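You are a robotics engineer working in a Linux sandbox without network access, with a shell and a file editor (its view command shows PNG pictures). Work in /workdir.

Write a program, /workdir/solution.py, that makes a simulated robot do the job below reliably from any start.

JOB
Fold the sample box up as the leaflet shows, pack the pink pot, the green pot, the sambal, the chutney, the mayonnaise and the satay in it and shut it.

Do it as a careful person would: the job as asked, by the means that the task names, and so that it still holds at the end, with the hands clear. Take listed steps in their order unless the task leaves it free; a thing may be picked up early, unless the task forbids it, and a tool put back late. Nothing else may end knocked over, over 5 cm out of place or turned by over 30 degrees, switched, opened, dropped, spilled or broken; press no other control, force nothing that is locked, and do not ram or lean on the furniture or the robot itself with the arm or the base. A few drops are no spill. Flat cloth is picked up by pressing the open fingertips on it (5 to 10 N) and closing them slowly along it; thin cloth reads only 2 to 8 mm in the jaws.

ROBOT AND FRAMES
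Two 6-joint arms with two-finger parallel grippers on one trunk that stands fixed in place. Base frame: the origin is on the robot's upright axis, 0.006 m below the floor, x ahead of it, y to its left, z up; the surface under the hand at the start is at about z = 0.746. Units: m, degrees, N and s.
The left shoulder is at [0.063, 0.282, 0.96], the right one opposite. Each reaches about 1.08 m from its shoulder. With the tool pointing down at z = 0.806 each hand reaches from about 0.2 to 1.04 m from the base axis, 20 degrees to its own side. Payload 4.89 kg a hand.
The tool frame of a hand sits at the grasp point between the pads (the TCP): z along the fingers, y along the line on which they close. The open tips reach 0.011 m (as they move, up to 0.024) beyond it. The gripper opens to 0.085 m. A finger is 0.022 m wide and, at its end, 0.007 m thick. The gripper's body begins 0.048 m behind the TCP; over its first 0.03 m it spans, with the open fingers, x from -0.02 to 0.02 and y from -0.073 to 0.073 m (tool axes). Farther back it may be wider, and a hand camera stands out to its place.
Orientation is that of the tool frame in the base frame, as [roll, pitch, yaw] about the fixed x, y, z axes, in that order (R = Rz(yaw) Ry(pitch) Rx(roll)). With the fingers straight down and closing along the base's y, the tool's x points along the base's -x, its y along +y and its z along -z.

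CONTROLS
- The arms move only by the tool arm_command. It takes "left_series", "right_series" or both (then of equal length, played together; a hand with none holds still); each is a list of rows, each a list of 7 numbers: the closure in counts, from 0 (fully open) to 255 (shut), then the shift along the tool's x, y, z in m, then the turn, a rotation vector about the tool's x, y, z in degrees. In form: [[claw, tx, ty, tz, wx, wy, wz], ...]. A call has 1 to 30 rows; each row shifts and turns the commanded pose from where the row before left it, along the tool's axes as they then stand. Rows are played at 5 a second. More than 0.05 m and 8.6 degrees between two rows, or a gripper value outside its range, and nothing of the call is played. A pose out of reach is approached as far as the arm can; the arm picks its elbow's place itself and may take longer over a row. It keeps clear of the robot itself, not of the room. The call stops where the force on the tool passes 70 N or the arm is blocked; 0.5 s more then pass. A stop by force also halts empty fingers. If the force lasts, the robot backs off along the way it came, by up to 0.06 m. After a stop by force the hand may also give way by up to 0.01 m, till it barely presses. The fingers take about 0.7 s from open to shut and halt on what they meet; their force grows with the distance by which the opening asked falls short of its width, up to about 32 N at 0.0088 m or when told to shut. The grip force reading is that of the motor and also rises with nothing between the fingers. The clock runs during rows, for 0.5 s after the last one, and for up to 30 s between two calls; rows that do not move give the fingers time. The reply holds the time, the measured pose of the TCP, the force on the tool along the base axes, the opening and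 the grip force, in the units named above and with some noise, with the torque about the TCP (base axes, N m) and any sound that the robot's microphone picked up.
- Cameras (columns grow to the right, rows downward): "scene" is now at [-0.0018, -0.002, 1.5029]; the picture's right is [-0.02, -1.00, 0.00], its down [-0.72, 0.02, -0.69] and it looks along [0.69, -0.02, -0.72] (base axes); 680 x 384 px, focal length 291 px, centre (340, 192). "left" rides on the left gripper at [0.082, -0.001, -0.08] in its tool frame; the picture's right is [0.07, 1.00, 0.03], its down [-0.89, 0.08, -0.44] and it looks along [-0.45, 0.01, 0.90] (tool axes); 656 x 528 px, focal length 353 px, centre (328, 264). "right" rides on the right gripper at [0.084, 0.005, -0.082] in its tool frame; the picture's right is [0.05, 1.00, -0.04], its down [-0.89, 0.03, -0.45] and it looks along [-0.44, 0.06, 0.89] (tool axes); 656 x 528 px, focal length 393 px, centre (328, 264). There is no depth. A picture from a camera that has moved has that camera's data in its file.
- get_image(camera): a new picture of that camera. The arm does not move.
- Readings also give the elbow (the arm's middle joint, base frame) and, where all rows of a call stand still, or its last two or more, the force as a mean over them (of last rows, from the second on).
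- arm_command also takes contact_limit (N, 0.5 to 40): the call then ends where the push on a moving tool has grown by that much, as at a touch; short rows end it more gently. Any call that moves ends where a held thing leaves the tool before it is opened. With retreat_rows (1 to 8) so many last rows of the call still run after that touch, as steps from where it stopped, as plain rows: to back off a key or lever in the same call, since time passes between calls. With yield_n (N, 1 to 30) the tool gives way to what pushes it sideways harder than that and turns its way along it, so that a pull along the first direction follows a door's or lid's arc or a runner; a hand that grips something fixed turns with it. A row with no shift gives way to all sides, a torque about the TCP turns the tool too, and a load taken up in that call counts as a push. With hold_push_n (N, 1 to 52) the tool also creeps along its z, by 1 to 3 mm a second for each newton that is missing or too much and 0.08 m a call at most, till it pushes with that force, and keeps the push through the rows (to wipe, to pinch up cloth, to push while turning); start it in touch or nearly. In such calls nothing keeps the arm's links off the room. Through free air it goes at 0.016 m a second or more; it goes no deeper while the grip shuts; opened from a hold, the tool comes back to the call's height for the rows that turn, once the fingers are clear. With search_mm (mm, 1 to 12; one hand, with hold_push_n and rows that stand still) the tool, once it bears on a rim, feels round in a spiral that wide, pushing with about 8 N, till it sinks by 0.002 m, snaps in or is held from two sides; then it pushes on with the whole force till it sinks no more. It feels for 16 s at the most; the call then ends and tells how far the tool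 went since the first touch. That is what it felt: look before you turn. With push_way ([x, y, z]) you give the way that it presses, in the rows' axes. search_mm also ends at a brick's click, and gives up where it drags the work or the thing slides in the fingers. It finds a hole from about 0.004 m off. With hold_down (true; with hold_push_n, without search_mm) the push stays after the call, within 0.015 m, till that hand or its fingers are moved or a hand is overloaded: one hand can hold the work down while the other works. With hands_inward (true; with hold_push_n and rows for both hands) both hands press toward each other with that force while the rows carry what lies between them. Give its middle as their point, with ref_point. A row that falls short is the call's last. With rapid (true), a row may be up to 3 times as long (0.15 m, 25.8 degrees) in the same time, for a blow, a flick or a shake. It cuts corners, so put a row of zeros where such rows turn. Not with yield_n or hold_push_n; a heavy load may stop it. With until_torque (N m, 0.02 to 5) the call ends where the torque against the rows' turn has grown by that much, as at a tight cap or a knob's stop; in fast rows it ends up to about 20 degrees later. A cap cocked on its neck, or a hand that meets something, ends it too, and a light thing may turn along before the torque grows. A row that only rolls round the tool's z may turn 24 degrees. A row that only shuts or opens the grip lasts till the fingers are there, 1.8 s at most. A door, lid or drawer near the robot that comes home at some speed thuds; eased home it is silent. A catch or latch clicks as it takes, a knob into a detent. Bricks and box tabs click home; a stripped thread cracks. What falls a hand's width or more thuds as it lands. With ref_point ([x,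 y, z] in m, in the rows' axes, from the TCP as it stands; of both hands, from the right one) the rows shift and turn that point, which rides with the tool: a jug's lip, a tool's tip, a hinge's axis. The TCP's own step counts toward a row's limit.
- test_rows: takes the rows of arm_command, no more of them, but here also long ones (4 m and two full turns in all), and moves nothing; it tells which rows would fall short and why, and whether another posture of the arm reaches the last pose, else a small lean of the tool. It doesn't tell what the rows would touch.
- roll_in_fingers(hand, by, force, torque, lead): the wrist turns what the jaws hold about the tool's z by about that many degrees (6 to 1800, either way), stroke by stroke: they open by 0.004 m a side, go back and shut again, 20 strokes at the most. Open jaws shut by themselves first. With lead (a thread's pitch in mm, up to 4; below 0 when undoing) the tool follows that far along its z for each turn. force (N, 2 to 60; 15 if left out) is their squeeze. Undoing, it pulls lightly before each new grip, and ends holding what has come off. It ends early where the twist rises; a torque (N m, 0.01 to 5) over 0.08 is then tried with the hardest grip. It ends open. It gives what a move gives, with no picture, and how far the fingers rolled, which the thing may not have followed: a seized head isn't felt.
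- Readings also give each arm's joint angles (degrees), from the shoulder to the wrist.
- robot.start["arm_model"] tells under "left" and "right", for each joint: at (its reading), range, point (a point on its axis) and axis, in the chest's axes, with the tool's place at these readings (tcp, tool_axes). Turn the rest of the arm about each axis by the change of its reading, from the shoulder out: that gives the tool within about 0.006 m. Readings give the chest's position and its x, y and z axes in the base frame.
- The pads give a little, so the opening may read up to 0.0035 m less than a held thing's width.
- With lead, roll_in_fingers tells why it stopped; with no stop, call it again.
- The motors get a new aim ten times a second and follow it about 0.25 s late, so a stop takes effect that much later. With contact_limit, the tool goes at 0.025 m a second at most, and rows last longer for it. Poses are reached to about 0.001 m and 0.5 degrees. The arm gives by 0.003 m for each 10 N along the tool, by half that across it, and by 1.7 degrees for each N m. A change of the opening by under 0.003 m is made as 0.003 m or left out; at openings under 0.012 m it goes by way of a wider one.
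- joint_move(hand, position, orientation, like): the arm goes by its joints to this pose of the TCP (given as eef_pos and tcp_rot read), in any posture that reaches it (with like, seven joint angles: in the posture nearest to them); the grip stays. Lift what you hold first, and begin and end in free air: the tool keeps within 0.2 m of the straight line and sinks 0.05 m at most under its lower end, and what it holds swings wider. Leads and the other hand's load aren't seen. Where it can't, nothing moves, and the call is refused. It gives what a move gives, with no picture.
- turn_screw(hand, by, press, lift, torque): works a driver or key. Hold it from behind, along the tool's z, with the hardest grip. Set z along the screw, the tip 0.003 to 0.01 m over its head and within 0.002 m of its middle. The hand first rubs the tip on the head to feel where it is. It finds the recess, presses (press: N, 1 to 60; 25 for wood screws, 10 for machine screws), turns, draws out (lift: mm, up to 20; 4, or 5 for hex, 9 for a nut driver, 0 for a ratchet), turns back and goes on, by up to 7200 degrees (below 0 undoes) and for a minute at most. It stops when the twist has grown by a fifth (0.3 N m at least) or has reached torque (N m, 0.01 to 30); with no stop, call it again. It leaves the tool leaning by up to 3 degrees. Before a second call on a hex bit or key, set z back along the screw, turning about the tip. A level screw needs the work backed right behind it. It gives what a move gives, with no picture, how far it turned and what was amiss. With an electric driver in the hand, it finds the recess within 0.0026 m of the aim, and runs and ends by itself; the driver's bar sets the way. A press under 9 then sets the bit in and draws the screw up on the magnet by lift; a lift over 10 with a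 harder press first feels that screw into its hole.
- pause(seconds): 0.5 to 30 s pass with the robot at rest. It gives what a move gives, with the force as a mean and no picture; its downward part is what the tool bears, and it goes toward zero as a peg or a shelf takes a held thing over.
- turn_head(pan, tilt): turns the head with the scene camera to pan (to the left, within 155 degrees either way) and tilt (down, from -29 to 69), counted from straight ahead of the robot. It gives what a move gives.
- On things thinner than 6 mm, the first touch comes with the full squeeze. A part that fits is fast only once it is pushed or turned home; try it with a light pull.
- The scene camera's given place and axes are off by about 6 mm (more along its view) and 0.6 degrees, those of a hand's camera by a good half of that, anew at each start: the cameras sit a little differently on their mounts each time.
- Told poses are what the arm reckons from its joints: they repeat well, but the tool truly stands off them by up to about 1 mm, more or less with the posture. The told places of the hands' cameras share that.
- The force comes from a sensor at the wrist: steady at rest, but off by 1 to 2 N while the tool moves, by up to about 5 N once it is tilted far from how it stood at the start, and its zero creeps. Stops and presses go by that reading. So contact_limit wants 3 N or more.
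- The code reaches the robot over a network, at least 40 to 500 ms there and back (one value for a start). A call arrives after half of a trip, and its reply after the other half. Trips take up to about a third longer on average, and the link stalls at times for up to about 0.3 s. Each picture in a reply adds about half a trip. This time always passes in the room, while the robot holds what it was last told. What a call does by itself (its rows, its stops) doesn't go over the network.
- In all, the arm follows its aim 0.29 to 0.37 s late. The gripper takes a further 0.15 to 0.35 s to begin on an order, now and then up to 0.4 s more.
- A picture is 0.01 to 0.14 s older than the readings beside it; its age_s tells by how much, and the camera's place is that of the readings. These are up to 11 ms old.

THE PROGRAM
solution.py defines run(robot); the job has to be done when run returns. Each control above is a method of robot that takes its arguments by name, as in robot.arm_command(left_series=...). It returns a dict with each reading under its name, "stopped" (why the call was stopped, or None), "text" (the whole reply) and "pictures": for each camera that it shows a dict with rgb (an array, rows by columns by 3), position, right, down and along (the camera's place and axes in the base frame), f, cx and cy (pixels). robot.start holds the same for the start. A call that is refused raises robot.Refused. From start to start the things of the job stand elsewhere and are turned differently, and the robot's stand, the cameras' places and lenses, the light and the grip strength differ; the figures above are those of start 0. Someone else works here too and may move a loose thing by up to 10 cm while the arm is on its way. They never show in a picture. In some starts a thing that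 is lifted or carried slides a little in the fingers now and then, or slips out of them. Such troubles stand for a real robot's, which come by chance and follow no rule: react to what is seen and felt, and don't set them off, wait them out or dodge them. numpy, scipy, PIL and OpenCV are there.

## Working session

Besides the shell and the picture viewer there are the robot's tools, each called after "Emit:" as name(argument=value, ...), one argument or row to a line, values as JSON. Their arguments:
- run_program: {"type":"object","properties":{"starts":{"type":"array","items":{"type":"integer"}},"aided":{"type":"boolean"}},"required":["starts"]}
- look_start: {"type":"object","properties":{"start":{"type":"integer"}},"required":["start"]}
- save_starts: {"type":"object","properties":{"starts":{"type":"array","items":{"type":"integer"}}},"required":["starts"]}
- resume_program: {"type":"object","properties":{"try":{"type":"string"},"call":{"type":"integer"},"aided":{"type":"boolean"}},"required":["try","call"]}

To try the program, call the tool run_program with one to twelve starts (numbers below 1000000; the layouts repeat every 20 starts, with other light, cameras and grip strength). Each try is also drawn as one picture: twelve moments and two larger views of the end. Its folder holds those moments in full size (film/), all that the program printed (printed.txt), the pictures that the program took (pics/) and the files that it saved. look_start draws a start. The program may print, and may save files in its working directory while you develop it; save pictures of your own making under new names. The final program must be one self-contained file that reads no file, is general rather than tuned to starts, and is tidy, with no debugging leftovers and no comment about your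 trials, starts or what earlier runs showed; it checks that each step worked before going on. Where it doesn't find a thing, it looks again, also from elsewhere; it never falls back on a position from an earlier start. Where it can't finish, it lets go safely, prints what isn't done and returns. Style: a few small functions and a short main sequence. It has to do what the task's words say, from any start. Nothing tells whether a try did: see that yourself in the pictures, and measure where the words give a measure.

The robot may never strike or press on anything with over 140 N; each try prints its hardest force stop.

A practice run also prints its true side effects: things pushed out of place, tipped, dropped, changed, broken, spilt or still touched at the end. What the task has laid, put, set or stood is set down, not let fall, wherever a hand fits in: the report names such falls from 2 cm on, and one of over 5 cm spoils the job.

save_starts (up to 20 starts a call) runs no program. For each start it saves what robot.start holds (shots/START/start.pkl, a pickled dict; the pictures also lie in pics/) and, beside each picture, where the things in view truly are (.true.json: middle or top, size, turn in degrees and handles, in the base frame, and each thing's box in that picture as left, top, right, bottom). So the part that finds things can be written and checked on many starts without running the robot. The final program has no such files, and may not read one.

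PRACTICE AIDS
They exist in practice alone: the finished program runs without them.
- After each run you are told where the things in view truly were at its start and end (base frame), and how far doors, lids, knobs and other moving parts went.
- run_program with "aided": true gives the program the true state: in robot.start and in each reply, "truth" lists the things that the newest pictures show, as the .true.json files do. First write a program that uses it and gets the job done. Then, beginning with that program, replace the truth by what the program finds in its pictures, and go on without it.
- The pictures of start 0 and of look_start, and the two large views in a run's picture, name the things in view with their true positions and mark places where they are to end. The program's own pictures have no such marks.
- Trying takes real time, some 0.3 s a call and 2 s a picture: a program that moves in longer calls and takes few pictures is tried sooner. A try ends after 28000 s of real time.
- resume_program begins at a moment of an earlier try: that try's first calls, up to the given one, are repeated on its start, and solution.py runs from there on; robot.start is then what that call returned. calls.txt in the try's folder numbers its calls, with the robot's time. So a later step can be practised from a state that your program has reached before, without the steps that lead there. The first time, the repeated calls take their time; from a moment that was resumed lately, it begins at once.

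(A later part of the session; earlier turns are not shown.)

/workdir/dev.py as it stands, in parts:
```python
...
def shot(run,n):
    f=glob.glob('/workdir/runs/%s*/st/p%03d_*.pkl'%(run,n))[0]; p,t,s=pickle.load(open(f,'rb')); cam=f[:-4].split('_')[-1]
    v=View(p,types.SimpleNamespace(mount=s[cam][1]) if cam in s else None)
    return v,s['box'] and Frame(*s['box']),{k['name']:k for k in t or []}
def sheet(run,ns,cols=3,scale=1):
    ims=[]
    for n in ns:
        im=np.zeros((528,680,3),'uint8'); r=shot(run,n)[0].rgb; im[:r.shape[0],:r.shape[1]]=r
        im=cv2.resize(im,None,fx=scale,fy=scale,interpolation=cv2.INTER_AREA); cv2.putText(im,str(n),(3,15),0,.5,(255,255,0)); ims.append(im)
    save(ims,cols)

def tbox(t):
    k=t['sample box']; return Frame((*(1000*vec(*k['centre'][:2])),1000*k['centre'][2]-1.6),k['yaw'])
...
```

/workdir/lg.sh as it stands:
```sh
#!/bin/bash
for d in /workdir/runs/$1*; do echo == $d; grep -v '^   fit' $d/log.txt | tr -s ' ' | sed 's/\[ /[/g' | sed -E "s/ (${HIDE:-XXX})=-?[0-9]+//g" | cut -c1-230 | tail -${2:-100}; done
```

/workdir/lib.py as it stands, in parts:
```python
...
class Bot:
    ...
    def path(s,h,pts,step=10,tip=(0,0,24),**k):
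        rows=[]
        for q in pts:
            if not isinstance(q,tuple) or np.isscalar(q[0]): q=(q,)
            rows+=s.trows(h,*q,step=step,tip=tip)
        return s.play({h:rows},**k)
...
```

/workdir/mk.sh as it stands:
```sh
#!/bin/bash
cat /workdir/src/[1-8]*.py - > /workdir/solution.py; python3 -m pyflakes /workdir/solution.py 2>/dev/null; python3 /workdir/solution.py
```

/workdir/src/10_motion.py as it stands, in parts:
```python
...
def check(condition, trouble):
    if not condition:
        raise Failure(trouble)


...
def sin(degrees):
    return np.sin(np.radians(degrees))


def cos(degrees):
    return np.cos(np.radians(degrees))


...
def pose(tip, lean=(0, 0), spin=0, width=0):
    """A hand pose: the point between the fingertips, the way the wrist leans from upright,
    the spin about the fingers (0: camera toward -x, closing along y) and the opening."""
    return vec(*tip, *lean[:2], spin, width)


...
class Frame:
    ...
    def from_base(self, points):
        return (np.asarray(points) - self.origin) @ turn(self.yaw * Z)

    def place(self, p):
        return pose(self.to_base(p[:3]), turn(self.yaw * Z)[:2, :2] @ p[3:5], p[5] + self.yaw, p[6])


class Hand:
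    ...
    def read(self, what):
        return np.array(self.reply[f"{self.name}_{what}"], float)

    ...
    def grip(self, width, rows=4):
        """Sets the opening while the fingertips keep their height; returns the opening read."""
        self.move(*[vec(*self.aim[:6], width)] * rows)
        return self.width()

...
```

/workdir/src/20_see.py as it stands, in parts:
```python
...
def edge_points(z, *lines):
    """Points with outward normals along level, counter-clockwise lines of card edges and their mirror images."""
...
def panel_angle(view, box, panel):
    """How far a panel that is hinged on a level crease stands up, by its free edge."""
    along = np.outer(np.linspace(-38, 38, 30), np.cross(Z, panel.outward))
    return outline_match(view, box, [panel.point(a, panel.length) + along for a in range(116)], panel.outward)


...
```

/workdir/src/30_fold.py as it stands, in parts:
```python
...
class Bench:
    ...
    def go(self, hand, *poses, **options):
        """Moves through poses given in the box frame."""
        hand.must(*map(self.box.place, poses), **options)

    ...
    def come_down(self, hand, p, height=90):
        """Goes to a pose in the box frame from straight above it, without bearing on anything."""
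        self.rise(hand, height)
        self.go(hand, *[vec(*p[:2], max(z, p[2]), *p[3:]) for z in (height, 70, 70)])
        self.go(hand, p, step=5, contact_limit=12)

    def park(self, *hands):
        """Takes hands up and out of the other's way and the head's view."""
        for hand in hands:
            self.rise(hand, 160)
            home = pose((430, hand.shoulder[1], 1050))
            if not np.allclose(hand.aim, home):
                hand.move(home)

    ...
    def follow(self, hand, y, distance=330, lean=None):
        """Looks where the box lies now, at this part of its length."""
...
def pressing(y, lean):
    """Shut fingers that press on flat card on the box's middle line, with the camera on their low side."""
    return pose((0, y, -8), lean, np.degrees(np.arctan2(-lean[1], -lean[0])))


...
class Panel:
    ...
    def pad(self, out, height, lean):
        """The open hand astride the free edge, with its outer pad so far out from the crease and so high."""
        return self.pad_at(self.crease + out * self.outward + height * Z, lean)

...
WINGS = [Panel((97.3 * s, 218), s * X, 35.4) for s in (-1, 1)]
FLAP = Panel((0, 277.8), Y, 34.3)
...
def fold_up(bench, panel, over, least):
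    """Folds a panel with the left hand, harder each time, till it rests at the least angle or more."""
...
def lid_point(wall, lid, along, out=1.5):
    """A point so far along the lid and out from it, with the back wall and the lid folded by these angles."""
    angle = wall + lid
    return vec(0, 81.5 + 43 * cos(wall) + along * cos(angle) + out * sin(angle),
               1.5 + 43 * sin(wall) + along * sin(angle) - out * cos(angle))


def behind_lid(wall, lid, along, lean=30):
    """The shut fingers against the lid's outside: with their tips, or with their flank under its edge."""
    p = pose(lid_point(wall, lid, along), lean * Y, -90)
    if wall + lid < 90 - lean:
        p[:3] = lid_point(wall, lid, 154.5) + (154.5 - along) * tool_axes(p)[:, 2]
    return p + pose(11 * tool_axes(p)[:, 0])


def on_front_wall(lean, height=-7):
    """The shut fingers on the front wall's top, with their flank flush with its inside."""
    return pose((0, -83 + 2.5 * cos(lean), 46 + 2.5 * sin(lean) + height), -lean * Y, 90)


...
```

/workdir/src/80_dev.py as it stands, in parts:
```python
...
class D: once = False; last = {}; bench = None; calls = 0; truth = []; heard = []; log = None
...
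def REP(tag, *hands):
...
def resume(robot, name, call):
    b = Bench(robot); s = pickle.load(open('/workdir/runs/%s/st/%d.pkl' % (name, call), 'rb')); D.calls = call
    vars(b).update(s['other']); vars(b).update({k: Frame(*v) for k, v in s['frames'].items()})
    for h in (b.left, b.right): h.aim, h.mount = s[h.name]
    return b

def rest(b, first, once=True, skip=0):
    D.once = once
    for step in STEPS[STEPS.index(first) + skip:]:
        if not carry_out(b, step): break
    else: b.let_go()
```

Emit:
resume_program(
  try="031_start12",
  call=177,
  aided=true,
)

```text
start 12: the program ran to its end; ended at 610 s after 77 calls; force stops 0; side effects: sample box lid is still touched; picture: runs/034_start12/film.png
truly, at the start (base frame, m): sample box middle [0.664, 0.212, 0.739], turned 125.0 degrees; pink pot middle [0.888, -0.088, 0.752], turned -72.0 degrees; sample box inside top [0.663, 0.211, 0.741], turned 125.0 degrees; green pot middle [0.55, -0.141, 0.752], turned -129.0 degrees; sambal middle [0.815, -0.107, 0.752], turned 18.0 degrees; chutney middle [0.706, -0.082, 0.752], turned 147.0 degrees; mayonnaise middle [0.571, -0.05, 0.752], turned -165.0 degrees; satay middle [0.813, 0.002, 0.752], turned -91.0 degrees; sample box right side middle [0.594, 0.314, 0.739], turned to 0.0 degrees (shut 90.0, open 0.0); sample box right back ear middle [0.51, 0.255, 0.739], turned to 0.0 degrees (shut 90.0, open 0.0); sample box right front ear middle [0.681, 0.373, 0.739], turned to -0.0 degrees (shut 90.0, open 0.0); sample box back wall middle [0.579, 0.154, 0.739], turned to -0.0 degrees (shut 90.0, open 0.0); sample box front wall middle [0.749, 0.271, 0.739], turned to -0.0 degrees (shut 90.0, open 0.0); sample box wall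 top middle [0.77, 0.285, 0.739], turned to -0.0 degrees (shut 90.0, open 0.0); sample box right lid wing middle [0.432, 0.19, 0.739], turned to 0.0 degrees (shut 90.0, open 0.0); sample box inner wall middle [0.79, 0.299, 0.739], turned to 0.0 degrees (shut 90.0, open 0.0)
truly, at the end (base frame, m): sample box middle [0.588, 0.107, 0.739], turned 4.0 degrees; pink pot middle [0.888, -0.088, 0.752], turned -72.0 degrees; sample box inside top [0.588, 0.109, 0.741], turned 4.0 degrees; sambal middle [0.815, -0.107, 0.752], turned 18.0 degrees; chutney middle [0.706, -0.082, 0.752], turned 147.0 degrees; mayonnaise middle [0.572, -0.053, 0.752], turned -164.0 degrees; satay middle [0.813, 0.002, 0.752], turned -91.0 degrees; sample box lid middle [0.572, 0.308, 0.739], turned to 0.1 degrees (shut 90.0, open 0.0); sample box back wall middle [0.58, 0.21, 0.739], turned to -0.1 degrees (shut 90.0, open 0.0); sample box left lid wing middle [0.476, 0.303, 0.756], turned to 92.8 degrees (shut 90.0, open 0.0); sample box right lid wing middle [0.669, 0.318, 0.756], turned to 91.5 degrees (shut 90.0, open 0.0); sample box lid flap middle [0.567, 0.38, 0.756], turned to 102.8 degrees (shut 90.0, open 0.0); sample box left back ear middle [0.504, 0.184, 0.761], turned to 76.7 degrees (shut 90.0, open 0.0); sample box right back ear middle [0.66, 0.197, 0.761], turned to 75.0 degrees (shut 90.0, open 0.0); sample box left side middle [0.486, 0.099, 0.761], turned to 89.0 degrees (shut 90.0, open 0.0); sample box right side middle [0.69, 0.115, 0.761], turned to 89.0 degrees (shut 90.0, open 0.0)
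truly, parts that move: sample box right side turns from 90 (shut) to 0 (open) degrees: 0 at the start, 0 to 89.1 on the way, 89 at the end; sample box right back ear turns from 90 (shut) to 0 (open) degrees: 0 at the start, 0 to 75.1 on the way, 75 at the end; sample box right front ear turns from 90 (shut) to 0 (open) degrees: -0 at the start, -0 to 89.5 on the way, 89.5 at the end; sample box back wall turns from 90 (shut) to 0 (open) degrees: -0 at the start, -0.1 to -0 on the way, -0.1 at the end; sample box front wall turns from 90 (shut) to 0 (open) degrees: -0 at the start, -0 to 89.5 on the way, 89.3 at the end; sample box wall top turns from 90 (shut) to 0 (open) degrees: -0 at the start, -0 to 89.5 on the way, 88.4 at the end; sample box right lid wing turns from 90 (shut) to 0 (open) degrees: 0 at the start, 0 to 154.3 on the way, 91.5 at the end; sample box inner wall turns from 90 (shut) to 0 (open) degrees: 0 at the start, 0 to 91.5 on the way, 90.6 at the end
fold the wings and flap: the box is lost from sight
```

```bash
cd /workdir; ./lg.sh 034
```

```text
== /workdir/runs/034_start12
187 carried [585. 110. 737.4] r[0 -80 24] w9.7 F[0 1 0] e[-1 -2 0] FW=90 IW=92 LBE=77 LFE=90 LS=89 RFE=90 RS=89 WT=89
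191 == slide_the_box_nearer e[0 -1 0] RBE=75
194 hold r[-1 179 8] w0.0 F[-7 -4 34] e[0 -1 0]
199 pushed l[-102 220 3] w55.9 F[-12 2 10] e[0 0 0]
200 lifted l[-95 221 31] w56.4 F[-16 5 2] e[2 -1 0] LLW=33
203 over 158 l[-48 220 15] w55.1 F[-1 0 0] e[2 -1 0] LLW=12
207 seen at 5 l[27 161 212] w0.0 F[0 0 0] e[-1 -1 0]
210 pushed l[-101 220 4] w57.2 F[-15 4 17] e[-1 -1 0]
211 lifted l[-93 220 30] w56.7 F[-16 2 6] e[-1 -1 0] LLW=42
214 over 158 l[-48 219 15] w55.9 F[-2 0 5] e[-1 -1 0] LLW=156
218 seen at 95 l[28 161 212] w0.0 F[-1 0 0] e[-1 -1 0] LLW=93
221 pushed l[100 220 3] w56.7 F[14 2 3] e[-3 -1 0]
222 lifted l[92 220 35] w56.7 F[15 2 4] e[-3 -1 0] RLW=40
225 over 158 l[45 219 15] w55.9 F[1 -1 4] e[-3 -1 0] RLW=154
229 seen at 93 l[34 160 211] w0.0 F[0 0 0] e[-1 -1 0] RLW=92
233 over 178 l[-1 228 7] w55.6 F[-2 2 7] e[-1 -1 0]
237 seen at 3 l[30 161 210] w0.0 F[0 0 0] e[-1 -1 0]
240 pushed l[0 283 3] w56.4 F[0 18 8] e[-1 -1 0]
241 lifted l[0 276 30] w56.4 F[-1 19 6] e[1 -3 0] LF=31
244 over 178 l[0 229 8] w55.6 F[0 3 8] e[1 -3 0] LF=172
254 FAIL fold_the_wings_and_flap: the box is lost from sight l[14 161 350] w0.0 F[0 0 0] r[-2 178 8] w0.0 F[-7 -4 34] e[1 -3 0] LF=103
```

```bash
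cd /workdir && grep fit runs/034*/log.txt | tail -14; python3 -c "
exec(open('dev.py').read())
sheet('034',[197,229,237,248],2,1)"
```

```text
   fit [584.95, 108.81, 4.15] [0.84, 0.99]
   fit [585.81, 109.48, 4.43] [0.68, 0.58]
   fit [588.99, 110.05, 4.15] [0.66, 0.53]
   fit [589.15, 110.11, 3.9] [0.5, 0.49]
   fit [586.75, 110.51, 4.41] [0.36, 0.43]
   fit [587.07, 110.04, 4.43] [0.35, 0.42]
   fit [585.01, 114.13, 9.3] [0.13, 0.04]
   fit [590.59, 76.23, 9.88] [0.14, 0.08]
   fit [591.46, 113.17, 11.5] [0.17, 0.07]
   fit [591.19, 75.41, 4.75] [0.17, 0.38]
   fit [589.39, 114.1, 10.35] [0.13, 0.07]
   fit [591.84, 77.27, 4.76] [0.16, 0.38]
   fit [590.82, 111.17, 11.18] [0.2, 0.05]
   fit [579.97, 169.81, 10.16] [0.24, 0.07]Traceback (most recent call last):
  File "<string>", line 3, in <module>
    sheet('034',[197,229,237,248],2,1)
    ~~~~~^^^^^^^^^^^^^^^^^^^^^^^^^^^^^
  File "<string>", line 21, in sheet
  File "<string>", line 15, in shot
IndexError: list index out of range
```

View /workdir/v/a.png

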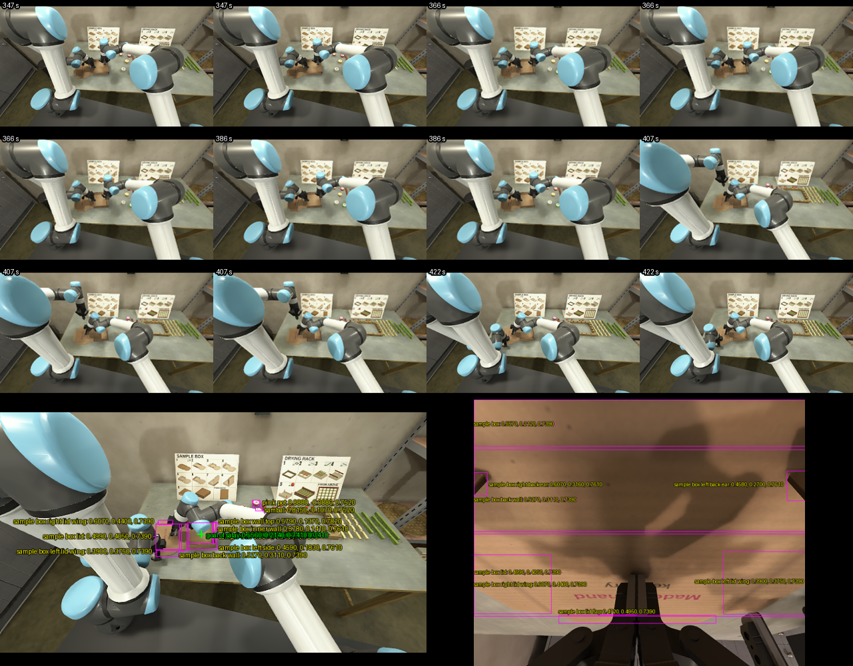

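```bash
cd /workdir && cat >> dev.py <<'E'
def nums(run): return sorted(int(os.path.basename(f)[1:].split('_')[0]) for f in glob.glob('/workdir/runs/%s*/st/p*_*.pkl'%run))
E
python3 -c "
exec(open('dev.py').read())
print(nums('034'))
for n in (229,237):
  v,b,t=shot('034',n); T=tbox(t); print(T.from_base(v.place()),[panel_angle(v,B,p) for B in (b,T) for p in WINGS+[FLAP]])
sheet('034',[229,247],2,1)"
```

```text
[181, 183, 191, 196, 207, 218, 229, 237, 248, 250, 252, 254]
[-31.67 161.59 327.14] [np.int64(87), np.int64(100), np.int64(5), np.int64(93), np.int64(94), np.int64(45)]
[-34.79 160.71 326.56] [np.int64(95), np.int64(92), np.int64(1), np.int64(93), np.int64(94), np.int64(7)]Traceback (most recent call last):
  File "<string>", line 6, in <module>
    sheet('034',[229,247],2,1)
    ~~~~~^^^^^^^^^^^^^^^^^^^^^
  File "<string>", line 21, in sheet
  File "<string>", line 15, in shot
IndexError: list index out of range
```

View /workdir/v/a.png

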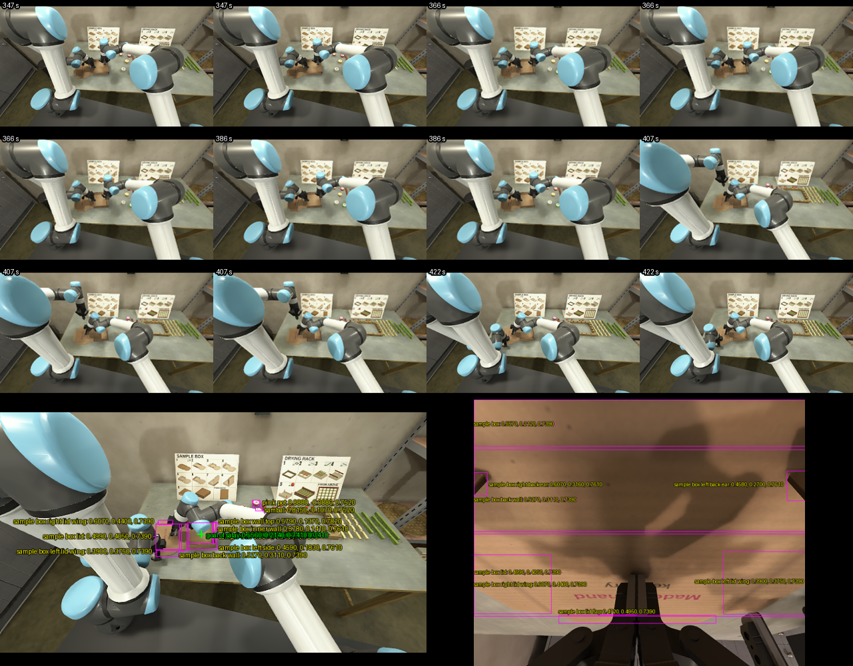

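```bash
cd /workdir && rm v/a.png; python3 -c "
exec(open('dev.py').read())
sheet('034',[229,248],2,1)"
```

```text
(no output)
```

View /workdir/v/a.png

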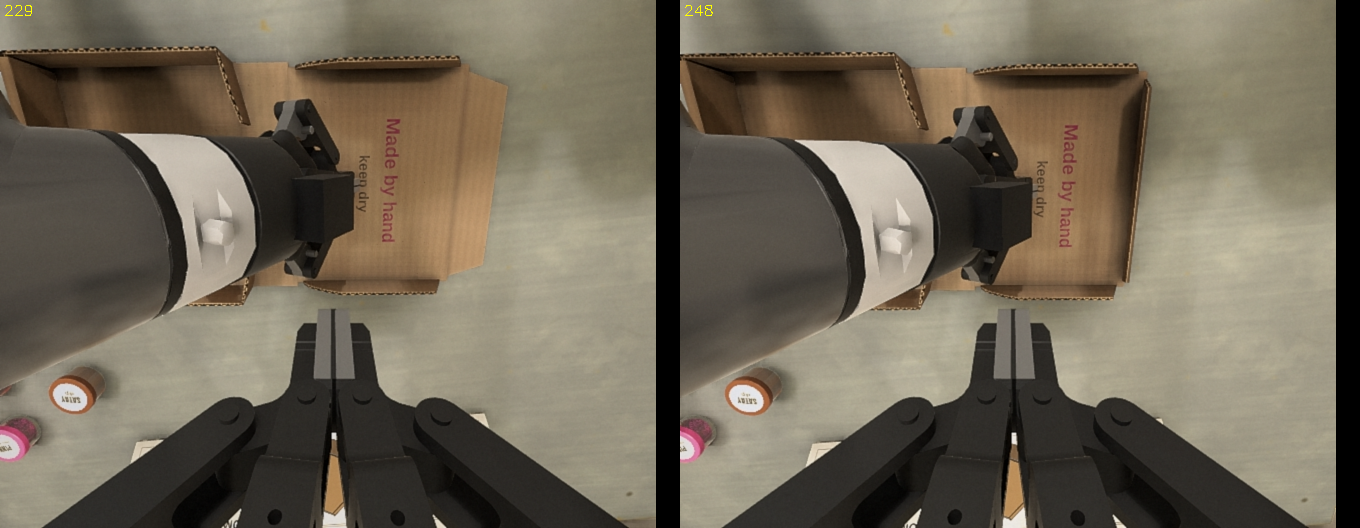

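```bash
cd /workdir && cat > ed.py <<'E'
import glob
def ed(old,new):
    hit=[f for f in glob.glob('/workdir/src/*.py') if old in open(f).read()]
    assert len(hit)==1 and open(hit[0]).read().count(old)==1,(hit,old)
    s=open(hit[0]).read(); open(hit[0],'w').write(s.replace(old,new))
E
python3 - <<'E'
from ed import ed
ed('''LID_EDGES = edge_points(3, [(123, 149), (132.7, 170), (132.7, 257), (102, 269)], [(91, 283), (81, 312.1), (0, 312.1)])
''','''WING_EDGES = edge_points(3, [(123, 149), (132.7, 170), (132.7, 257), (102, 269)])
LID_EDGES = np.vstack([WING_EDGES, edge_points(3, [(91, 283), (81, 312.1), (0, 312.1)])])
''')
ed('''RIM_EDGES = edge_points(45, [(0, -83), (100, -83)], [(102.6, -75), (102.6, 75)])
''','''RIM_SIDES = edge_points(45, [(102.6, -75), (102.6, 75)])
RIM_EDGES = np.vstack([RIM_SIDES, edge_points(45, [(0, -83), (100, -83)])])
''')
ed("support = (normals ** 2).sum(0) / (edges[:, 3:5] ** 2).sum(0) / len(views)","support = (1 + (normals ** 2).sum(0) / len(views)) / (1 + (edges[:, 3:5] ** 2).sum(0))")
ed('''    edge, radius = panel.length, panel.length - push
''','''    edge = panel.length
''')
ed("panel.pad(radius, -1, 7), step=3)","panel.pad(edge - push, -1, 7), step=3)")
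ed("    bench.go(hand, *[panel.pad(radius * cos(a), radius * sin(a) - 1, 7 + a / 3) for a in range(5, 56, 5)], step=4)",
"    arc = [panel.pad(edge * cos(a) - push - a / 20, edge * sin(a) - 1, 7 + a / 4) for a in range(4, 53, 4)]\n    bench.go(hand, *arc, step=4)")
ed("panel.pad(edge + 8, radius * sin(55) + 2, 20), panel.pad(edge + 8, 2, 20)","panel.pad(edge + 6, 0.7 * edge, 20), panel.pad(edge + 6, 2, 20)")
ed("if angle < 45:","if angle < 50:")
ed("np.clip(panel.crease[1], 60, 160)","np.clip(panel.crease[1] - 50, 60, 230)")
ed('''    bench.hold(bench.right, pressing(180, -28 * Y), 160)
    for panel in WINGS:
        fold_up(bench, panel, 158, 86)
    fold_up(bench, FLAP, 140, 72)
''','''    bench.edges = np.vstack([RIM_SIDES, WING_EDGES])
    bench.hold(bench.right, pressing(180, -28 * Y), 225)
    fold_up(bench, FLAP, 140, 72)


def fold_the_wings(bench):
    bench.edges = bench.edges[bench.edges[:, 4] == 0]
    bench.hold(bench.right, pressing(180, -28 * Y), 170)
    for panel in WINGS:
        fold_up(bench, panel, 158, 84)
''')
ed("def fold_the_wings_and_flap","def fold_the_flap")
ed("fold_the_wings_and_flap,\n        ","fold_the_flap,\n         fold_the_wings,")
ed('''        self.park(other)
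        self.come_down(hand, p + pose(22 * Z))
        self.go(hand, p, step=4)
        REP("hold", hand)  #DEV
        self.follow(other, y)
        check(np.linalg.norm(self.box.place(p)[:3] - hand.aim[:3]) < 10, "the box moved under the hand")
''','''        if not self.is_at(hand, p):
            self.park(other)
            self.press(hand, p)
        self.follow(other, y)
        check(self.is_at(hand, p), "the box moved under the hand")
''')
ed('''    def hold(self''','''    def is_at(self, hand, p):
        return np.linalg.norm(self.box.place(p)[:3] - hand.aim[:3]) < 8

    def press(self, hand, p):
        self.come_down(hand, p + pose(22 * Z))
        self.go(hand, p, step=4)
        REP("hold", hand)  #DEV

    def hold(self''')
ed('''    bench.come_down(left, pressing(60, 28 * Y) + pose(22 * Z))
    bench.go(left, pressing(60, 28 * Y), step=4)
''','''    bench.press(left, pressing(60, 28 * Y))
''')
ed('''    bench.come_down(right, on_front_wall(30, 10))
    bench.go(right, on_front_wall(30), step=3)
''','''    bench.press(right, on_front_wall(30))
''')
ed("np.linalg.norm(bench.box.place(on_front_wall(30))[:3] - right.aim[:3]) < 6","bench.is_at(right, on_front_wall(30))")
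E
./mk.sh <<'E'
def run(robot):
    b=resume(robot,"034_start12",194)
    rest(b,fold_the_flap)
E
```

```text
(no output)
```

Emit:
resume_program(
  try="034_start12",
  call=194,
  aided=true,
)

```text
start 12: the program ran to its end; ended at 876 s after 207 calls; force stops 1, the hardest at 84 N; side effects: sample box front is still touched; sample box roll is still touched; sample box lid is still touched; picture: runs/035_start12/film.png
truly, at the start (base frame, m): sample box middle [0.664, 0.212, 0.739], turned 125.0 degrees; pink pot middle [0.888, -0.088, 0.752], turned -72.0 degrees; sample box inside top [0.663, 0.211, 0.741], turned 125.0 degrees; green pot middle [0.55, -0.141, 0.752], turned -129.0 degrees; sambal middle [0.815, -0.107, 0.752], turned 18.0 degrees; chutney middle [0.706, -0.082, 0.752], turned 147.0 degrees; mayonnaise middle [0.571, -0.05, 0.752], turned -165.0 degrees; satay middle [0.813, 0.002, 0.752], turned -91.0 degrees; sample box right side middle [0.594, 0.314, 0.739], turned to 0.0 degrees (shut 90.0, open 0.0); sample box right back ear middle [0.51, 0.255, 0.739], turned to 0.0 degrees (shut 90.0, open 0.0); sample box right front ear middle [0.681, 0.373, 0.739], turned to -0.0 degrees (shut 90.0, open 0.0); sample box back wall middle [0.579, 0.154, 0.739], turned to -0.0 degrees (shut 90.0, open 0.0); sample box front wall middle [0.749, 0.271, 0.739], turned to -0.0 degrees (shut 90.0, open 0.0); sample box wall top middle [0.77, 0.285, 0.739], turned to -0.0 degrees (shut 90.0, open 0.0); sample box right lid wing middle [0.432, 0.19, 0.739], turned to 0.0 degrees (shut 90.0, open 0.0); sample box inner wall middle [0.79, 0.299, 0.739], turned to 0.0 degrees (shut 90.0, open 0.0)
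truly, at the end (base frame, m): sample box middle [0.588, 0.108, 0.739], turned 4.0 degrees; pink pot middle [0.643, 0.146, 0.755], turned -68.0 degrees; sample box inside top [0.588, 0.109, 0.741], turned 4.0 degrees; green pot middle [0.53, 0.07, 0.755], turned -124.0 degrees; sambal middle [0.651, 0.081, 0.755], turned 18.0 degrees; chutney middle [0.524, 0.138, 0.755], turned 152.0 degrees; mayonnaise middle [0.591, 0.076, 0.755], turned -159.0 degrees; satay middle [0.585, 0.142, 0.755], turned -86.0 degrees; sample box wall top middle [0.594, 0.029, 0.782], turned to 88.2 degrees (shut 90.0, open 0.0); sample box lid flap middle [0.579, 0.228, 0.899], turned to 76.1 degrees (shut 90.0, open 0.0); sample box front wall middle [0.595, 0.026, 0.761], turned to 89.3 degrees (shut 90.0, open 0.0); sample box inner wall middle [0.594, 0.033, 0.761], turned to 90.8 degrees (shut 90.0, open 0.0); sample box left front ear middle [0.52, 0.024, 0.761], turned to 89.5 degrees (shut 90.0, open 0.0); sample box lid middle [0.578, 0.238, 0.817], turned to 82.8 degrees (shut 90.0, open 0.0); sample box left lid wing middle [0.482, 0.214, 0.822], turned to 89.2 degrees (shut 90.0, open 0.0); sample box right lid wing middle [0.676, 0.23, 0.822], turned to 89.6 degrees (shut 90.0, open 0.0)
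truly, parts that move: sample box right side turns from 90 (shut) to 0 (open) degrees: 0 at the start, 0 to 89.1 on the way, 89.1 at the end; sample box right back ear turns from 90 (shut) to 0 (open) degrees: 0 at the start, 0 to 82.9 on the way, 82.8 at the end; sample box right front ear turns from 90 (shut) to 0 (open) degrees: -0 at the start, -0 to 89.5 on the way, 89.5 at the end; sample box back wall turns from 90 (shut) to 0 (open) degrees: -0 at the start, -0.1 to 10.7 on the way, 0 at the end; sample box front wall turns from 90 (shut) to 0 (open) degrees: -0 at the start, -0 to 90.6 on the way, 89.3 at the end; sample box wall top turns from 90 (shut) to 0 (open) degrees: -0 at the start, -0 to 89.5 on the way, 88.2 at the end; sample box right lid wing turns from 90 (shut) to 0 (open) degrees: 0 at the start, 0 to 151.1 on the way, 89.6 at the end; sample box inner wall turns from 90 (shut) to 0 (open) degrees: 0 at the start, 0 to 91.5 on the way, 90.8 at the end
shut the lid: the left hand did not get there: stopped in row 6 (left hand): the force on the tool passed its limit at 84 N (the readings are from after the stop); the commanded pose is now the measured one
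```

```bash
cd /workdir; ./lg.sh 035
```

```text
== /workdir/runs/035_start12
199 pushed l[0 283 4] w56.7 F[-4 13 4] e[-1 -1 0] LBE=77 LS=89 RBE=75
200 lifted l[0 269 38] w56.4 F[-3 11 6] e[-1 -1 0] LF=54
203 over 140 l[0 235 24] w55.9 F[0 2 6] e[-1 -1 0] LF=129
207 seen at 78 l[30 229 214] w0.0 F[-1 1 0] e[-1 -1 0] LF=76
207 == fold_the_flap e[-1 -1 0]
212 pushed l[-102 220 4] w56.7 F[-15 3 13] e[-1 -1 0]
213 lifted l[-89 220 36] w56.4 F[-15 3 8] e[1 0 0] LLW=49
216 over 158 l[-48 219 16] w55.9 F[-2 1 6] e[1 0 0] LLW=150
220 seen at 91 l[27 169 212] w0.0 F[0 0 0] e[-2 0 0] LLW=89
223 pushed l[102 219 4] w56.4 F[11 2 4] e[-3 0 0]
224 lifted l[86 220 39] w56.4 F[10 3 4] e[-3 0 0] RLW=55
227 over 158 l[47 219 17] w55.9 F[1 2 4] e[-3 0 0] RLW=151
231 seen at 91 l[33 169 212] w0.0 F[-1 1 0] e[-1 0 -1] RLW=90
231 == fold_the_wings e[-1 0 -1]
236 hold r[0 -82 45] w0.0 F[-4 1 16] e[-2 0 -1] FW=89 IW=91 LFE=90 RS=89 WT=88
244 lifted l[-1 254 128] w30.0 F[0 1 0] e[1 2 -1] L=12
248 raising l[0 271 42] w0.0 F[-1 0 0] e[1 2 -1] TILT1 L=18
249 raising l[-1 236 102] w0.0 F[-1 -1 -2] e[1 1 -1] TILT2 L=32
250 raising l[-1 175 126] w0.0 F[-1 0 0] e[1 1 -1] TILT1 L=57
251 raising l[-1 116 104] w0.0 F[-1 -1 0] e[1 1 -1] L=91
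252 raising l[2 99 94] w0.0 F[-6 28 49] e[2 -7 -1] BW=11 FW=91 L=95
260 raised 0.49 0.19 l[-35 184 311] w0.0 F[-1 -2 -1] e[1 1 0] BW=-0 LBE=83 L=61 RBE=83
260 == raise_the_back_wall e[1 1 0]
268 hover (0, 45) [888. -88.5 767.4] [[-1.5 0. 0. ]] r[287 -217 58] w65.9 F[0 1 0] e[2 1 -1]
270 grip 53 0.1 r[286 -218 13] w52.9 F[0 1 -1] e[2 1 -1] FW=89
271 grip 49 0.0 r[286 -217 13] w48.9 F[0 0 -1] e[2 1 -1]
272 grip 45 17.3 r[286 -217 13] w46.7 F[1 1 -1] e[2 1 -1]
273 grip 41 40.3 r[286 -217 14] w46.7 F[0 1 -1] pin[286. -217. 16.] t0 e[2 1 -1]
278 down r[60 34 16] w46.7 F[0 1 0] pin[61. 34. 18.] t0 e[2 1 -1]
281 == pack_a_pot e[2 1 -1]
289 hover (0, 45) [813. 1.5 767.4] [[-1.5 0. 0. ]] r[219 -125 58] w66.4 F[0 1 -1] e[1 1 -1]
291 grip 53 0.1 r[218 -124 13] w53.7 F[1 0 -1] e[1 1 -1]
292 grip 49 0.0 r[217 -124 13] w49.7 F[1 0 -1] e[1 1 -1]
293 grip 45 16.6 r[217 -124 13] w47.3 F[1 0 0] e[1 1 -1]
298 down r[1 34 16] w47.3 F[1 0 1] e[1 1 -1] sat[2. 35. 18.] t0
301 == pack_a_pot e[1 1 -1]
309 hover (0, 45) [814.5 -106.5 767.4] [[-1.5 0. 0. ]] r[212 -231 58] w65.9 F[0 1 0] e[1 1 -1]
311 grip 53 0.1 r[210 -231 13] w53.2 F[0 1 -1] e[1 1 -1]
312 grip 49 0.1 r[210 -231 13] w49.1 F[0 1 -1] e[1 1 -1]
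313 grip 45 4.3 r[210 -231 13] w46.4 F[0 1 0] e[1 1 -1]
314 grip 41 18.0 r[210 -231 13] w44.0 F[0 1 -1] e[1 1 -1]
319 down r[61 -32 16] w43.5 F[0 1 0] sam[62. -31. 18.] t0 e[2 1 -1]
322 == pack_a_pot e[2 1 -1]
330 hover (0, 45) [705. -82.5 767.4] [[0. 0. 0.]] r[104 -197 58] w65.9 F[0 1 -1] e[2 1 -1]
332 grip 53 0.0 r[104 -198 14] w53.2 F[0 1 0] e[2 1 -1]
333 grip 49 0.1 r[104 -198 14] w49.1 F[0 1 -1] e[2 1 -1]
334 grip 45 2.7 r[104 -198 13] w45.9 F[0 1 0] e[2 1 -1]
335 grip 41 22.8 r[104 -197 14] w44.0 F[0 0 0] e[2 1 -1]
340 down r[-61 35 16] w44.0 F[0 1 0] chu[-60. 36. 18.] t0 e[1 1 -1]
343 == pack_a_pot e[1 1 -1]
351 hover (0, 45) [570. -52.5 767.4] [[0. -1.5 0. ]] r[-27 -158 60] w65.9 F[0 0 -1] e[1 1 -1]
353 grip 53 0.2 r[-28 -160 15] w53.2 F[0 1 -1] e[1 1 -1]
354 grip 49 0.1 r[-28 -160 15] w49.1 F[-1 1 -1] e[1 1 -1]
355 grip 45 14.9 r[-28 -160 16] w46.7 F[0 0 -1] e[1 1 -1]
356 grip 41 40.7 r[-28 -160 15] w46.7 F[0 0 -1] e[1 1 -1]
361 down r[0 -33 18] w46.7 F[0 0 2] may[2. -31. 18.] t0 e[2 1 -1]
364 == pack_a_pot e[2 1 -1]
372 hover (0, 45) [549. -141. 767.4] [[0. 0. 0.]] r[-54 -244 60] w65.6 F[0 0 0] e[2 1 -1]
374 grip 53 0.0 r[-55 -244 15] w52.9 F[0 1 0] e[2 1 -1]
375 grip 49 0.1 r[-54 -244 15] w48.9 F[-1 0 0] e[2 1 -1]
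376 grip 45 17.6 r[-54 -244 15] w46.7 F[-1 0 0] e[2 1 -1]
377 grip 41 41.1 r[-55 -244 16] w46.7 F[-1 1 0] e[2 1 -1]
382 down r[-59 -32 18] w46.7 F[1 0 0] gre[-59. -32. 18.] t0 e[2 1 -1]
385 == pack_a_pot e[2 1 -1]
387 counted e[3 0 -1]
387 == count_the_pots e[3 0 -1]
393 hold r[-1 -82 45] w0.0 F[-3 1 12] e[0 0 0]
398 raising l[2 271 42] w0.0 F[-1 -1 -2] e[2 1 -1]
399 raising l[1 236 102] w0.0 F[-2 -1 -1] e[2 1 -1]
400 raising l[1 178 139] w0.0 F[-8 9 33] e[2 1 -1] L=73
401 FAIL shut_the_lid: the left hand did not get there: stopped in row 6 (left hand): the force on the tool passed its limit at 84 N (the readings are from after the stop); l[1 147 146] w0.0 F[-3 -2 -1] r[1 -81 45] w0.0 F[-3 1 12]
```

```bash
cd /workdir && python3 - <<'E'
from ed import ed
ed('''    bench.edges = RIM_EDGES
    bench.hold(bench.right, on_front_wall(30), 60)
    bench.come_down(hand, pose((0, 280, 20), 5 * Y, 0, 40))
''','''    bench.edges = RIM_EDGES
    bench.hold(bench.right, pressing(-10, -15 * Y), 110)
    lift = [pose(lid_point(a, 0, 157 + min(4, a), -16), (14 - 0.65 * a) * Y) for a in range(0, 43, 3)]
    bench.come_down(hand, lift[0] + pose(0 * Z, width=40))
''')
ed('''    lift = [pose(lid_point(a, 4, 155, -18.5), (5 - 1.15 * a) * Y) for a in range(3, 49, 3)]
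    bench.go(hand, *lift, *lift[:3:-1], step=12)
''','''    bench.go(hand, *lift[:4], step=12); REP("lift", hand); bench.go(hand, *lift[4:], step=12); REP("lift", hand)  #DEV
    if 0:  #DEV
     bench.go(hand, *lift, step=12)  #DEV
    bench.go(hand, *lift[:4:-1], step=12)
''')
ed("np.interp(wall, (45, 90), (138, 40))","np.interp(wall, (45, 90), (138, -5))")
ed("np.interp(a, (5, 69), (40, 105))","np.interp(a, (0, 69), (45, 105))")
ed("for a in (15, 25, 35, 45, 55, 62, 69):","for a in (0, 15, 25, 35, 45, 55, 62, 69):")
ed("behind_lid(wall, 5,","behind_lid(wall, 0,")
ed("for wall in range(5, 91, 5)]","for wall in np.linspace(8, 90, 18)]")
ed('''    for width in range(53, 36, -4):
        hand.loaded = hand.grip(width) > width + 1.8
''','''    for width in np.arange(51, 36, -3.2):
        hand.loaded = hand.grip(width) > width + 0.5 and hand.read("grip_force") > 14
''')
ed('''        REP(" grip %d %.1f" % (width, hand.read("grip_force")), hand)  #DEV
        if hand.loaded:
''','''        if hand.loaded:
            REP(" grip %d %.1f" % (width, hand.read("grip_force")), hand)  #DEV
''')
E
./mk.sh <<'E'
D.once=True
E
```

```text
(no output)
```

Emit:
run_program(
  starts=[5,13,3],
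  aided=true,
)

```text
start 5: the program ran to its end; ended at 81 s after 33 calls; force stops 0; side effects: none; picture: runs/036_start5/film.png
truly, at the start (base frame, m): sample box middle [0.565, 0.196, 0.745], turned 73.0 degrees; pink pot middle [0.684, -0.029, 0.758], turned -136.0 degrees; sample box inside top [0.563, 0.197, 0.746], turned 73.0 degrees; green pot middle [0.703, -0.128, 0.758], turned -59.0 degrees; sambal middle [0.578, -0.103, 0.758], turned -49.0 degrees; chutney middle [0.445, -0.111, 0.758], turned 6.0 degrees; mayonnaise middle [0.521, -0.045, 0.758], turned 61.0 degrees; satay middle [0.44, -0.199, 0.758], turned -51.0 degrees; peg cap middle [0.775, -0.353, 0.751], turned 104.0 degrees; sample box front wall middle [0.663, 0.166, 0.745], turned to -0.0 degrees (shut 90.0, open 0.0); leaflet middle [0.874, 0.166, 0.876], turned -95.0 degrees; sample box wall top middle [0.687, 0.158, 0.745], turned to -0.0 degrees (shut 90.0, open 0.0); sample box inner wall middle [0.71, 0.151, 0.745], turned to 0.0 degrees (shut 90.0, open 0.0); sample box right front ear middle [0.701, 0.283, 0.745], turned to -0.0 degrees (shut 90.0, open 0.0); peg cap middle [0.769, -0.455, 0.751], turned 91.0 degrees; top rail middle [0.638, -0.302, 0.749], turned 0.0 degrees
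truly, at the end (base frame, m): sample box middle [0.565, 0.196, 0.745], turned 73.0 degrees; pink pot middle [0.684, -0.029, 0.758], turned -136.0 degrees; sample box inside top [0.563, 0.196, 0.746], turned 73.0 degrees; green pot middle [0.703, -0.128, 0.758], turned -59.0 degrees; sambal middle [0.578, -0.103, 0.758], turned -49.0 degrees; chutney middle [0.445, -0.111, 0.758], turned 6.0 degrees; mayonnaise middle [0.521, -0.045, 0.758], turned 61.0 degrees; satay middle [0.44, -0.199, 0.758], turned -51.0 degrees; sample box right lid wing middle [0.403, 0.364, 0.745], turned to 0.0 degrees (shut 90.0, open 0.0); sample box right back ear middle [0.503, 0.344, 0.745], turned to 0.0 degrees (shut 90.0, open 0.0); sample box lid middle [0.372, 0.255, 0.745], turned to 0.0 degrees (shut 90.0, open 0.0); rack frame middle [0.62, -0.486, 0.771], turned -89.0 degrees; sample box back wall middle [0.466, 0.226, 0.745], turned to -0.0 degrees (shut 90.0, open 0.0); sample box lid flap middle [0.283, 0.283, 0.745], turned to 0.0 degrees (shut 90.0, open 0.0); sample box right side middle [0.601, 0.314, 0.745], turned to 0.0 degrees (shut 90.0, open 0.0); top rail middle [0.638, -0.302, 0.749], turned 0.0 degrees
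truly, parts that move: sample box front wall turns from 90 (shut) to 0 (open) degrees: -0 at the start, -0 to -0 on the way, 0 at the end; sample box wall top turns from 90 (shut) to 0 (open) degrees: -0 at the start, -0 to -0 on the way, -0 at the end; sample box inner wall turns from 90 (shut) to 0 (open) degrees: 0 at the start, 0 to 0 on the way, -0 at the end; sample box right front ear turns from 90 (shut) to 0 (open) degrees: -0 at the start, -0 to -0 on the way, 0 at the end; sample box right lid wing turns from 90 (shut) to 0 (open) degrees: 0 at the start, 0 to 0 on the way, 0 at the end; sample box right back ear turns from 90 (shut) to 0 (open) degrees: 0 at the start, 0 to 0 on the way, 0 at the end; sample box lid turns from 90 (shut) to 0 (open) degrees: 0 at the start, 0 to 0 on the way, 0 at the end; sample box back wall turns from 90 (shut) to 0 (open) degrees: -0 at the start, -0 to -0 on the way, -0 at the end
slide the blank clear: the fingers missed the wall
Not done: slide the blank clear, sight in the right hand, fold the sides and back ears, fold the front ears, crease the front wall, lock the front wall, slide the box nearer, fold the flap, fold the wings, raise the back wall, pack a pot, pack a pot, pack a pot, pack a pot, pack a pot, pack a pot, count the pots, shut the lid

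start 13: the program ran to its end; ended at 32 s after 16 calls; force stops 0; side effects: none; picture: runs/036_start13/film.png
truly, at the start (base frame, m): sample box middle [0.638, 0.249, 0.745], turned 94.0 degrees; pink pot middle [0.762, -0.037, 0.759], turned 158.0 degrees; sample box inside top [0.637, 0.249, 0.747], turned 94.0 degrees; green pot middle [0.691, 0.063, 0.759], turned -131.0 degrees; sambal middle [0.632, -0.017, 0.759], turned -57.0 degrees; chutney middle [0.558, -0.014, 0.759], turned -93.0 degrees; mayonnaise middle [0.903, -0.082, 0.759], turned 78.0 degrees; satay middle [0.883, -0.16, 0.759], turned -134.0 degrees; top rail middle [0.635, -0.244, 0.75], turned -11.0 degrees; top rail middle [0.67, -0.155, 0.75], turned -15.0 degrees; sample box right back ear middle [0.528, 0.366, 0.745], turned to 0.0 degrees (shut 90.0, open 0.0); sample box right lid wing middle [0.427, 0.35, 0.745], turned to 0.0 degrees (shut 90.0, open 0.0); sample box back wall middle [0.535, 0.243, 0.745], turned to -0.0 degrees (shut 90.0, open 0.0); sample box lid middle [0.437, 0.237, 0.745], turned to 0.0 degrees (shut 90.0, open 0.0); sample box right side middle [0.631, 0.372, 0.745], turned to 0.0 degrees (shut 90.0, open 0.0); sample box lid flap middle [0.344, 0.231, 0.745], turned to 0.0 degrees (shut 90.0, open 0.0)
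truly, at the end (base frame, m): sample box middle [0.638, 0.249, 0.746], turned 94.0 degrees; pink pot middle [0.762, -0.037, 0.759], turned 158.0 degrees; sample box inside top [0.637, 0.249, 0.747], turned 94.0 degrees; green pot middle [0.691, 0.063, 0.759], turned -131.0 degrees; sambal middle [0.632, -0.017, 0.759], turned -57.0 degrees; chutney middle [0.558, -0.014, 0.759], turned -93.0 degrees; mayonnaise middle [0.903, -0.082, 0.759], turned 78.0 degrees; satay middle [0.883, -0.16, 0.759], turned -134.0 degrees; sample box right lid wing middle [0.427, 0.35, 0.745], turned to 0.0 degrees (shut 90.0, open 0.0); sample box right back ear middle [0.528, 0.366, 0.746], turned to 0.0 degrees (shut 90.0, open 0.0); rack frame middle [0.605, -0.442, 0.772], turned -105.0 degrees; sample box lid middle [0.437, 0.237, 0.745], turned to -0.0 degrees (shut 90.0, open 0.0); sample box right side middle [0.631, 0.372, 0.746], turned to 0.0 degrees (shut 90.0, open 0.0); sample box back wall middle [0.535, 0.243, 0.746], turned to 0.0 degrees (shut 90.0, open 0.0); sample box lid flap middle [0.344, 0.231, 0.745], turned to 0.0 degrees (shut 90.0, open 0.0); top rail middle [0.635, -0.244, 0.75], turned -11.0 degrees
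truly, parts that move: sample box right back ear turns from 90 (shut) to 0 (open) degrees: 0 at the start, 0 to 0 on the way, 0 at the end; sample box right lid wing turns from 90 (shut) to 0 (open) degrees: 0 at the start, 0 to 0 on the way, 0 at the end; sample box back wall turns from 90 (shut) to 0 (open) degrees: -0 at the start, -0 to -0 on the way, 0 at the end; sample box lid turns from 90 (shut) to 0 (open) degrees: 0 at the start, 0 to 0 on the way, -0 at the end; sample box right side turns from 90 (shut) to 0 (open) degrees: 0 at the start, 0 to 0 on the way, 0 at the end; sample box lid flap turns from 90 (shut) to 0 (open) degrees: 0 at the start, 0 to 0 on the way, 0 at the end; sample box front wall turns from 90 (shut) to 0 (open) degrees: -0 at the start, -0 to -0 on the way, -0 at the end; sample box left side turns from 90 (shut) to 0 (open) degrees: 0 at the start, 0 to 0 on the way, 0 at the end
find the blank: the views of the blank do not agree
Not done: find the blank, fold up one side, slide the blank clear, sight in the right hand, fold the sides and back ears, fold the front ears, crease the front wall, lock the front wall, slide the box nearer, fold the flap, fold the wings, raise the back wall, pack a pot, pack a pot, pack a pot, pack a pot, pack a pot, pack a pot, count the pots, shut the lid

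start 3: the program ran to its end; ended at 391 s after 145 calls; force stops 0; side effects: none; picture: runs/036_start3/film.png
truly, at the start (base frame, m): sample box middle [0.676, 0.171, 0.749], turned 0.0 degrees; pink pot middle [0.977, -0.02, 0.763], turned 19.0 degrees; sample box inside top [0.675, 0.173, 0.75], turned 0.0 degrees; green pot middle [0.78, -0.132, 0.763], turned -2.0 degrees; sambal middle [0.629, -0.135, 0.763], turned 170.0 degrees; chutney middle [0.583, -0.085, 0.763], turned 143.0 degrees; mayonnaise middle [0.849, -0.045, 0.763], turned 54.0 degrees; satay middle [0.88, -0.142, 0.763], turned 133.0 degrees; sample box back wall middle [0.675, 0.274, 0.749], turned to -0.0 degrees (shut 90.0, open 0.0); sample box left back ear middle [0.552, 0.273, 0.749], turned to 0.0 degrees (shut 90.0, open 0.0); sample box left side middle [0.552, 0.17, 0.749], turned to 0.0 degrees (shut 90.0, open 0.0); sample box lid middle [0.674, 0.372, 0.749], turned to 0.0 degrees (shut 90.0, open 0.0); sample box right back ear middle [0.798, 0.274, 0.749], turned to 0.0 degrees (shut 90.0, open 0.0); sample box right side middle [0.799, 0.172, 0.749], turned to 0.0 degrees (shut 90.0, open 0.0); sample box front wall middle [0.676, 0.068, 0.749], turned to -0.0 degrees (shut 90.0, open 0.0); sample box left lid wing middle [0.561, 0.374, 0.749], turned to 0.0 degrees (shut 90.0, open 0.0)
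truly, at the end (base frame, m): sample box middle [0.581, 0.177, 0.749], turned 3.0 degrees; pink pot middle [0.977, -0.02, 0.763], turned 19.0 degrees; sample box inside top [0.581, 0.179, 0.751], turned 3.0 degrees; green pot middle [0.78, -0.132, 0.763], turned -2.0 degrees; sambal middle [0.629, -0.135, 0.763], turned 170.0 degrees; chutney middle [0.583, -0.085, 0.763], turned 143.0 degrees; mayonnaise middle [0.849, -0.045, 0.763], turned 54.0 degrees; satay middle [0.88, -0.142, 0.763], turned 133.0 degrees; sample box left lid wing middle [0.458, 0.376, 0.749], turned to 0.0 degrees (shut 90.0, open 0.0); sample box left back ear middle [0.496, 0.256, 0.774], turned to 78.8 degrees (shut 90.0, open 0.0); sample box lid flap middle [0.568, 0.472, 0.749], turned to 0.0 degrees (shut 90.0, open 0.0); sample box lid middle [0.572, 0.378, 0.749], turned to -0.0 degrees (shut 90.0, open 0.0); sample box back wall middle [0.576, 0.28, 0.749], turned to 0.0 degrees (shut 90.0, open 0.0); sample box left side middle [0.476, 0.172, 0.77], turned to 79.9 degrees (shut 90.0, open 0.0); sample box right lid wing middle [0.685, 0.386, 0.749], turned to 0.0 degrees (shut 90.0, open 0.0); sample box right back ear middle [0.699, 0.285, 0.749], turned to 0.1 degrees (shut 90.0, open 0.0)
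truly, parts that move: sample box back wall turns from 90 (shut) to 0 (open) degrees: -0 at the start, -0.1 to -0 on the way, 0 at the end; sample box left back ear turns from 90 (shut) to 0 (open) degrees: 0 at the start, 0 to 136.5 on the way, 78.8 at the end; sample box left side turns from 90 (shut) to 0 (open) degrees: 0 at the start, 0 to 129.9 on the way, 79.9 at the end; sample box lid turns from 90 (shut) to 0 (open) degrees: 0 at the start, 0 to 0 on the way, -0 at the end; sample box right back ear turns from 90 (shut) to 0 (open) degrees: 0 at the start, 0 to 0.1 on the way, 0.1 at the end; sample box right side turns from 90 (shut) to 0 (open) degrees: 0 at the start, 0 to 0 on the way, 0 at the end; sample box front wall turns from 90 (shut) to 0 (open) degrees: -0 at the start, -0 to 95.1 on the way, 53.2 at the end; sample box left lid wing turns from 90 (shut) to 0 (open) degrees: 0 at the start, 0 to 0 on the way, 0 at the end
lock the front wall: the front wall's tabs did not click home
Not done: lock the front wall, slide the box nearer, fold the flap, fold the wings, raise the back wall, pack a pot, pack a pot, pack a pot, pack a pot, pack a pot, pack a pot, count the pots, shut the lid
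```

```bash
cd /workdir; ./lg.sh 036 14
```

```text
== /workdir/runs/036_start13
15 FAIL find_the_blank: the views of the blank do not agree l[66 54 168] w0.0 F[0 0 0] r[-657 243 305] w0.0 F[0 0 0] e[-2 -5 1]
== /workdir/runs/036_start3
85 hold l[0 51 7] w0.0 F[-9 -1 39] e[-1 -1 0]
95 ear seen at 80 r[-1 -74 211] w0.0 F[-1 0 1] e[0 -1 0] LFE=80
95 == fold_the_front_ears e[0 -1 0]
100 pushed r[-1 -144 4] w57.6 F[-3 -15 7] e[0 -1 0]
101 lifted r[-1 -115 54] w55.2 F[-1 -1 1] e[1 1 0] IW=-1 WT=16
105 front up 53 r[0 -74 210] w0.0 F[0 0 0] e[1 1 0] FW=19
105 == crease_the_front_wall e[1 1 0]
110 roof r[-2 -54 54] w0.0 F[-4 -14 17] e[2 1 0] FW=95 IW=11 LFE=116 LS=79 WT=58
114 ratchet l[-146 50 26] w0.0 F[1 0 -2] e[4 4 -1] FW=93 LFE=120 LS=82 WT=69
118 ratchet l[144 52 25] w0.0 F[-1 1 -1] e[4 4 -1] IW=10 WT=72
124 hold l[-1 61 7] w0.0 F[-9 1 39] e[0 -1 0] LFE=122 LS=84 WT=73
135 shut r[-1 -79 24] w9.6 F[-1 -3 18] e[1 -1 0] FW=90 IW=113 LFE=90 LS=92 WT=67
140 seat r[-1 -73 45] w0.0 F[-7 0 32] e[2 -1 0] FW=55 IW=76 LFE=88 LS=90 WT=48
141 FAIL lock_the_front_wall: the front wall's tabs did not click home l[-1 61 7] w0.0 F[-9 1 39] r[-1 -76 109] w0.0 F[0 0 0] e[2 -1 0] FW=53 IW=62 LFE=84 LS=80
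== /workdir/runs/036_start5
17 found [2.9 8.6 0. ] e[-1 -2 0]
17 == find_the_blank e[-1 -2 0]
20 hold r[0 -55 7] w0.0 F[-7 7 35] e[-1 -2 0]
22 == fold_up_one_side e[-1 -1 0]
31 FAIL slide_the_blank_clear: the fingers missed the wall l[105 21 13] w0.0 F[0 0 0] r[-628 -52 307] w0.0 F[0 0 0] e[-1 -1 0]
```

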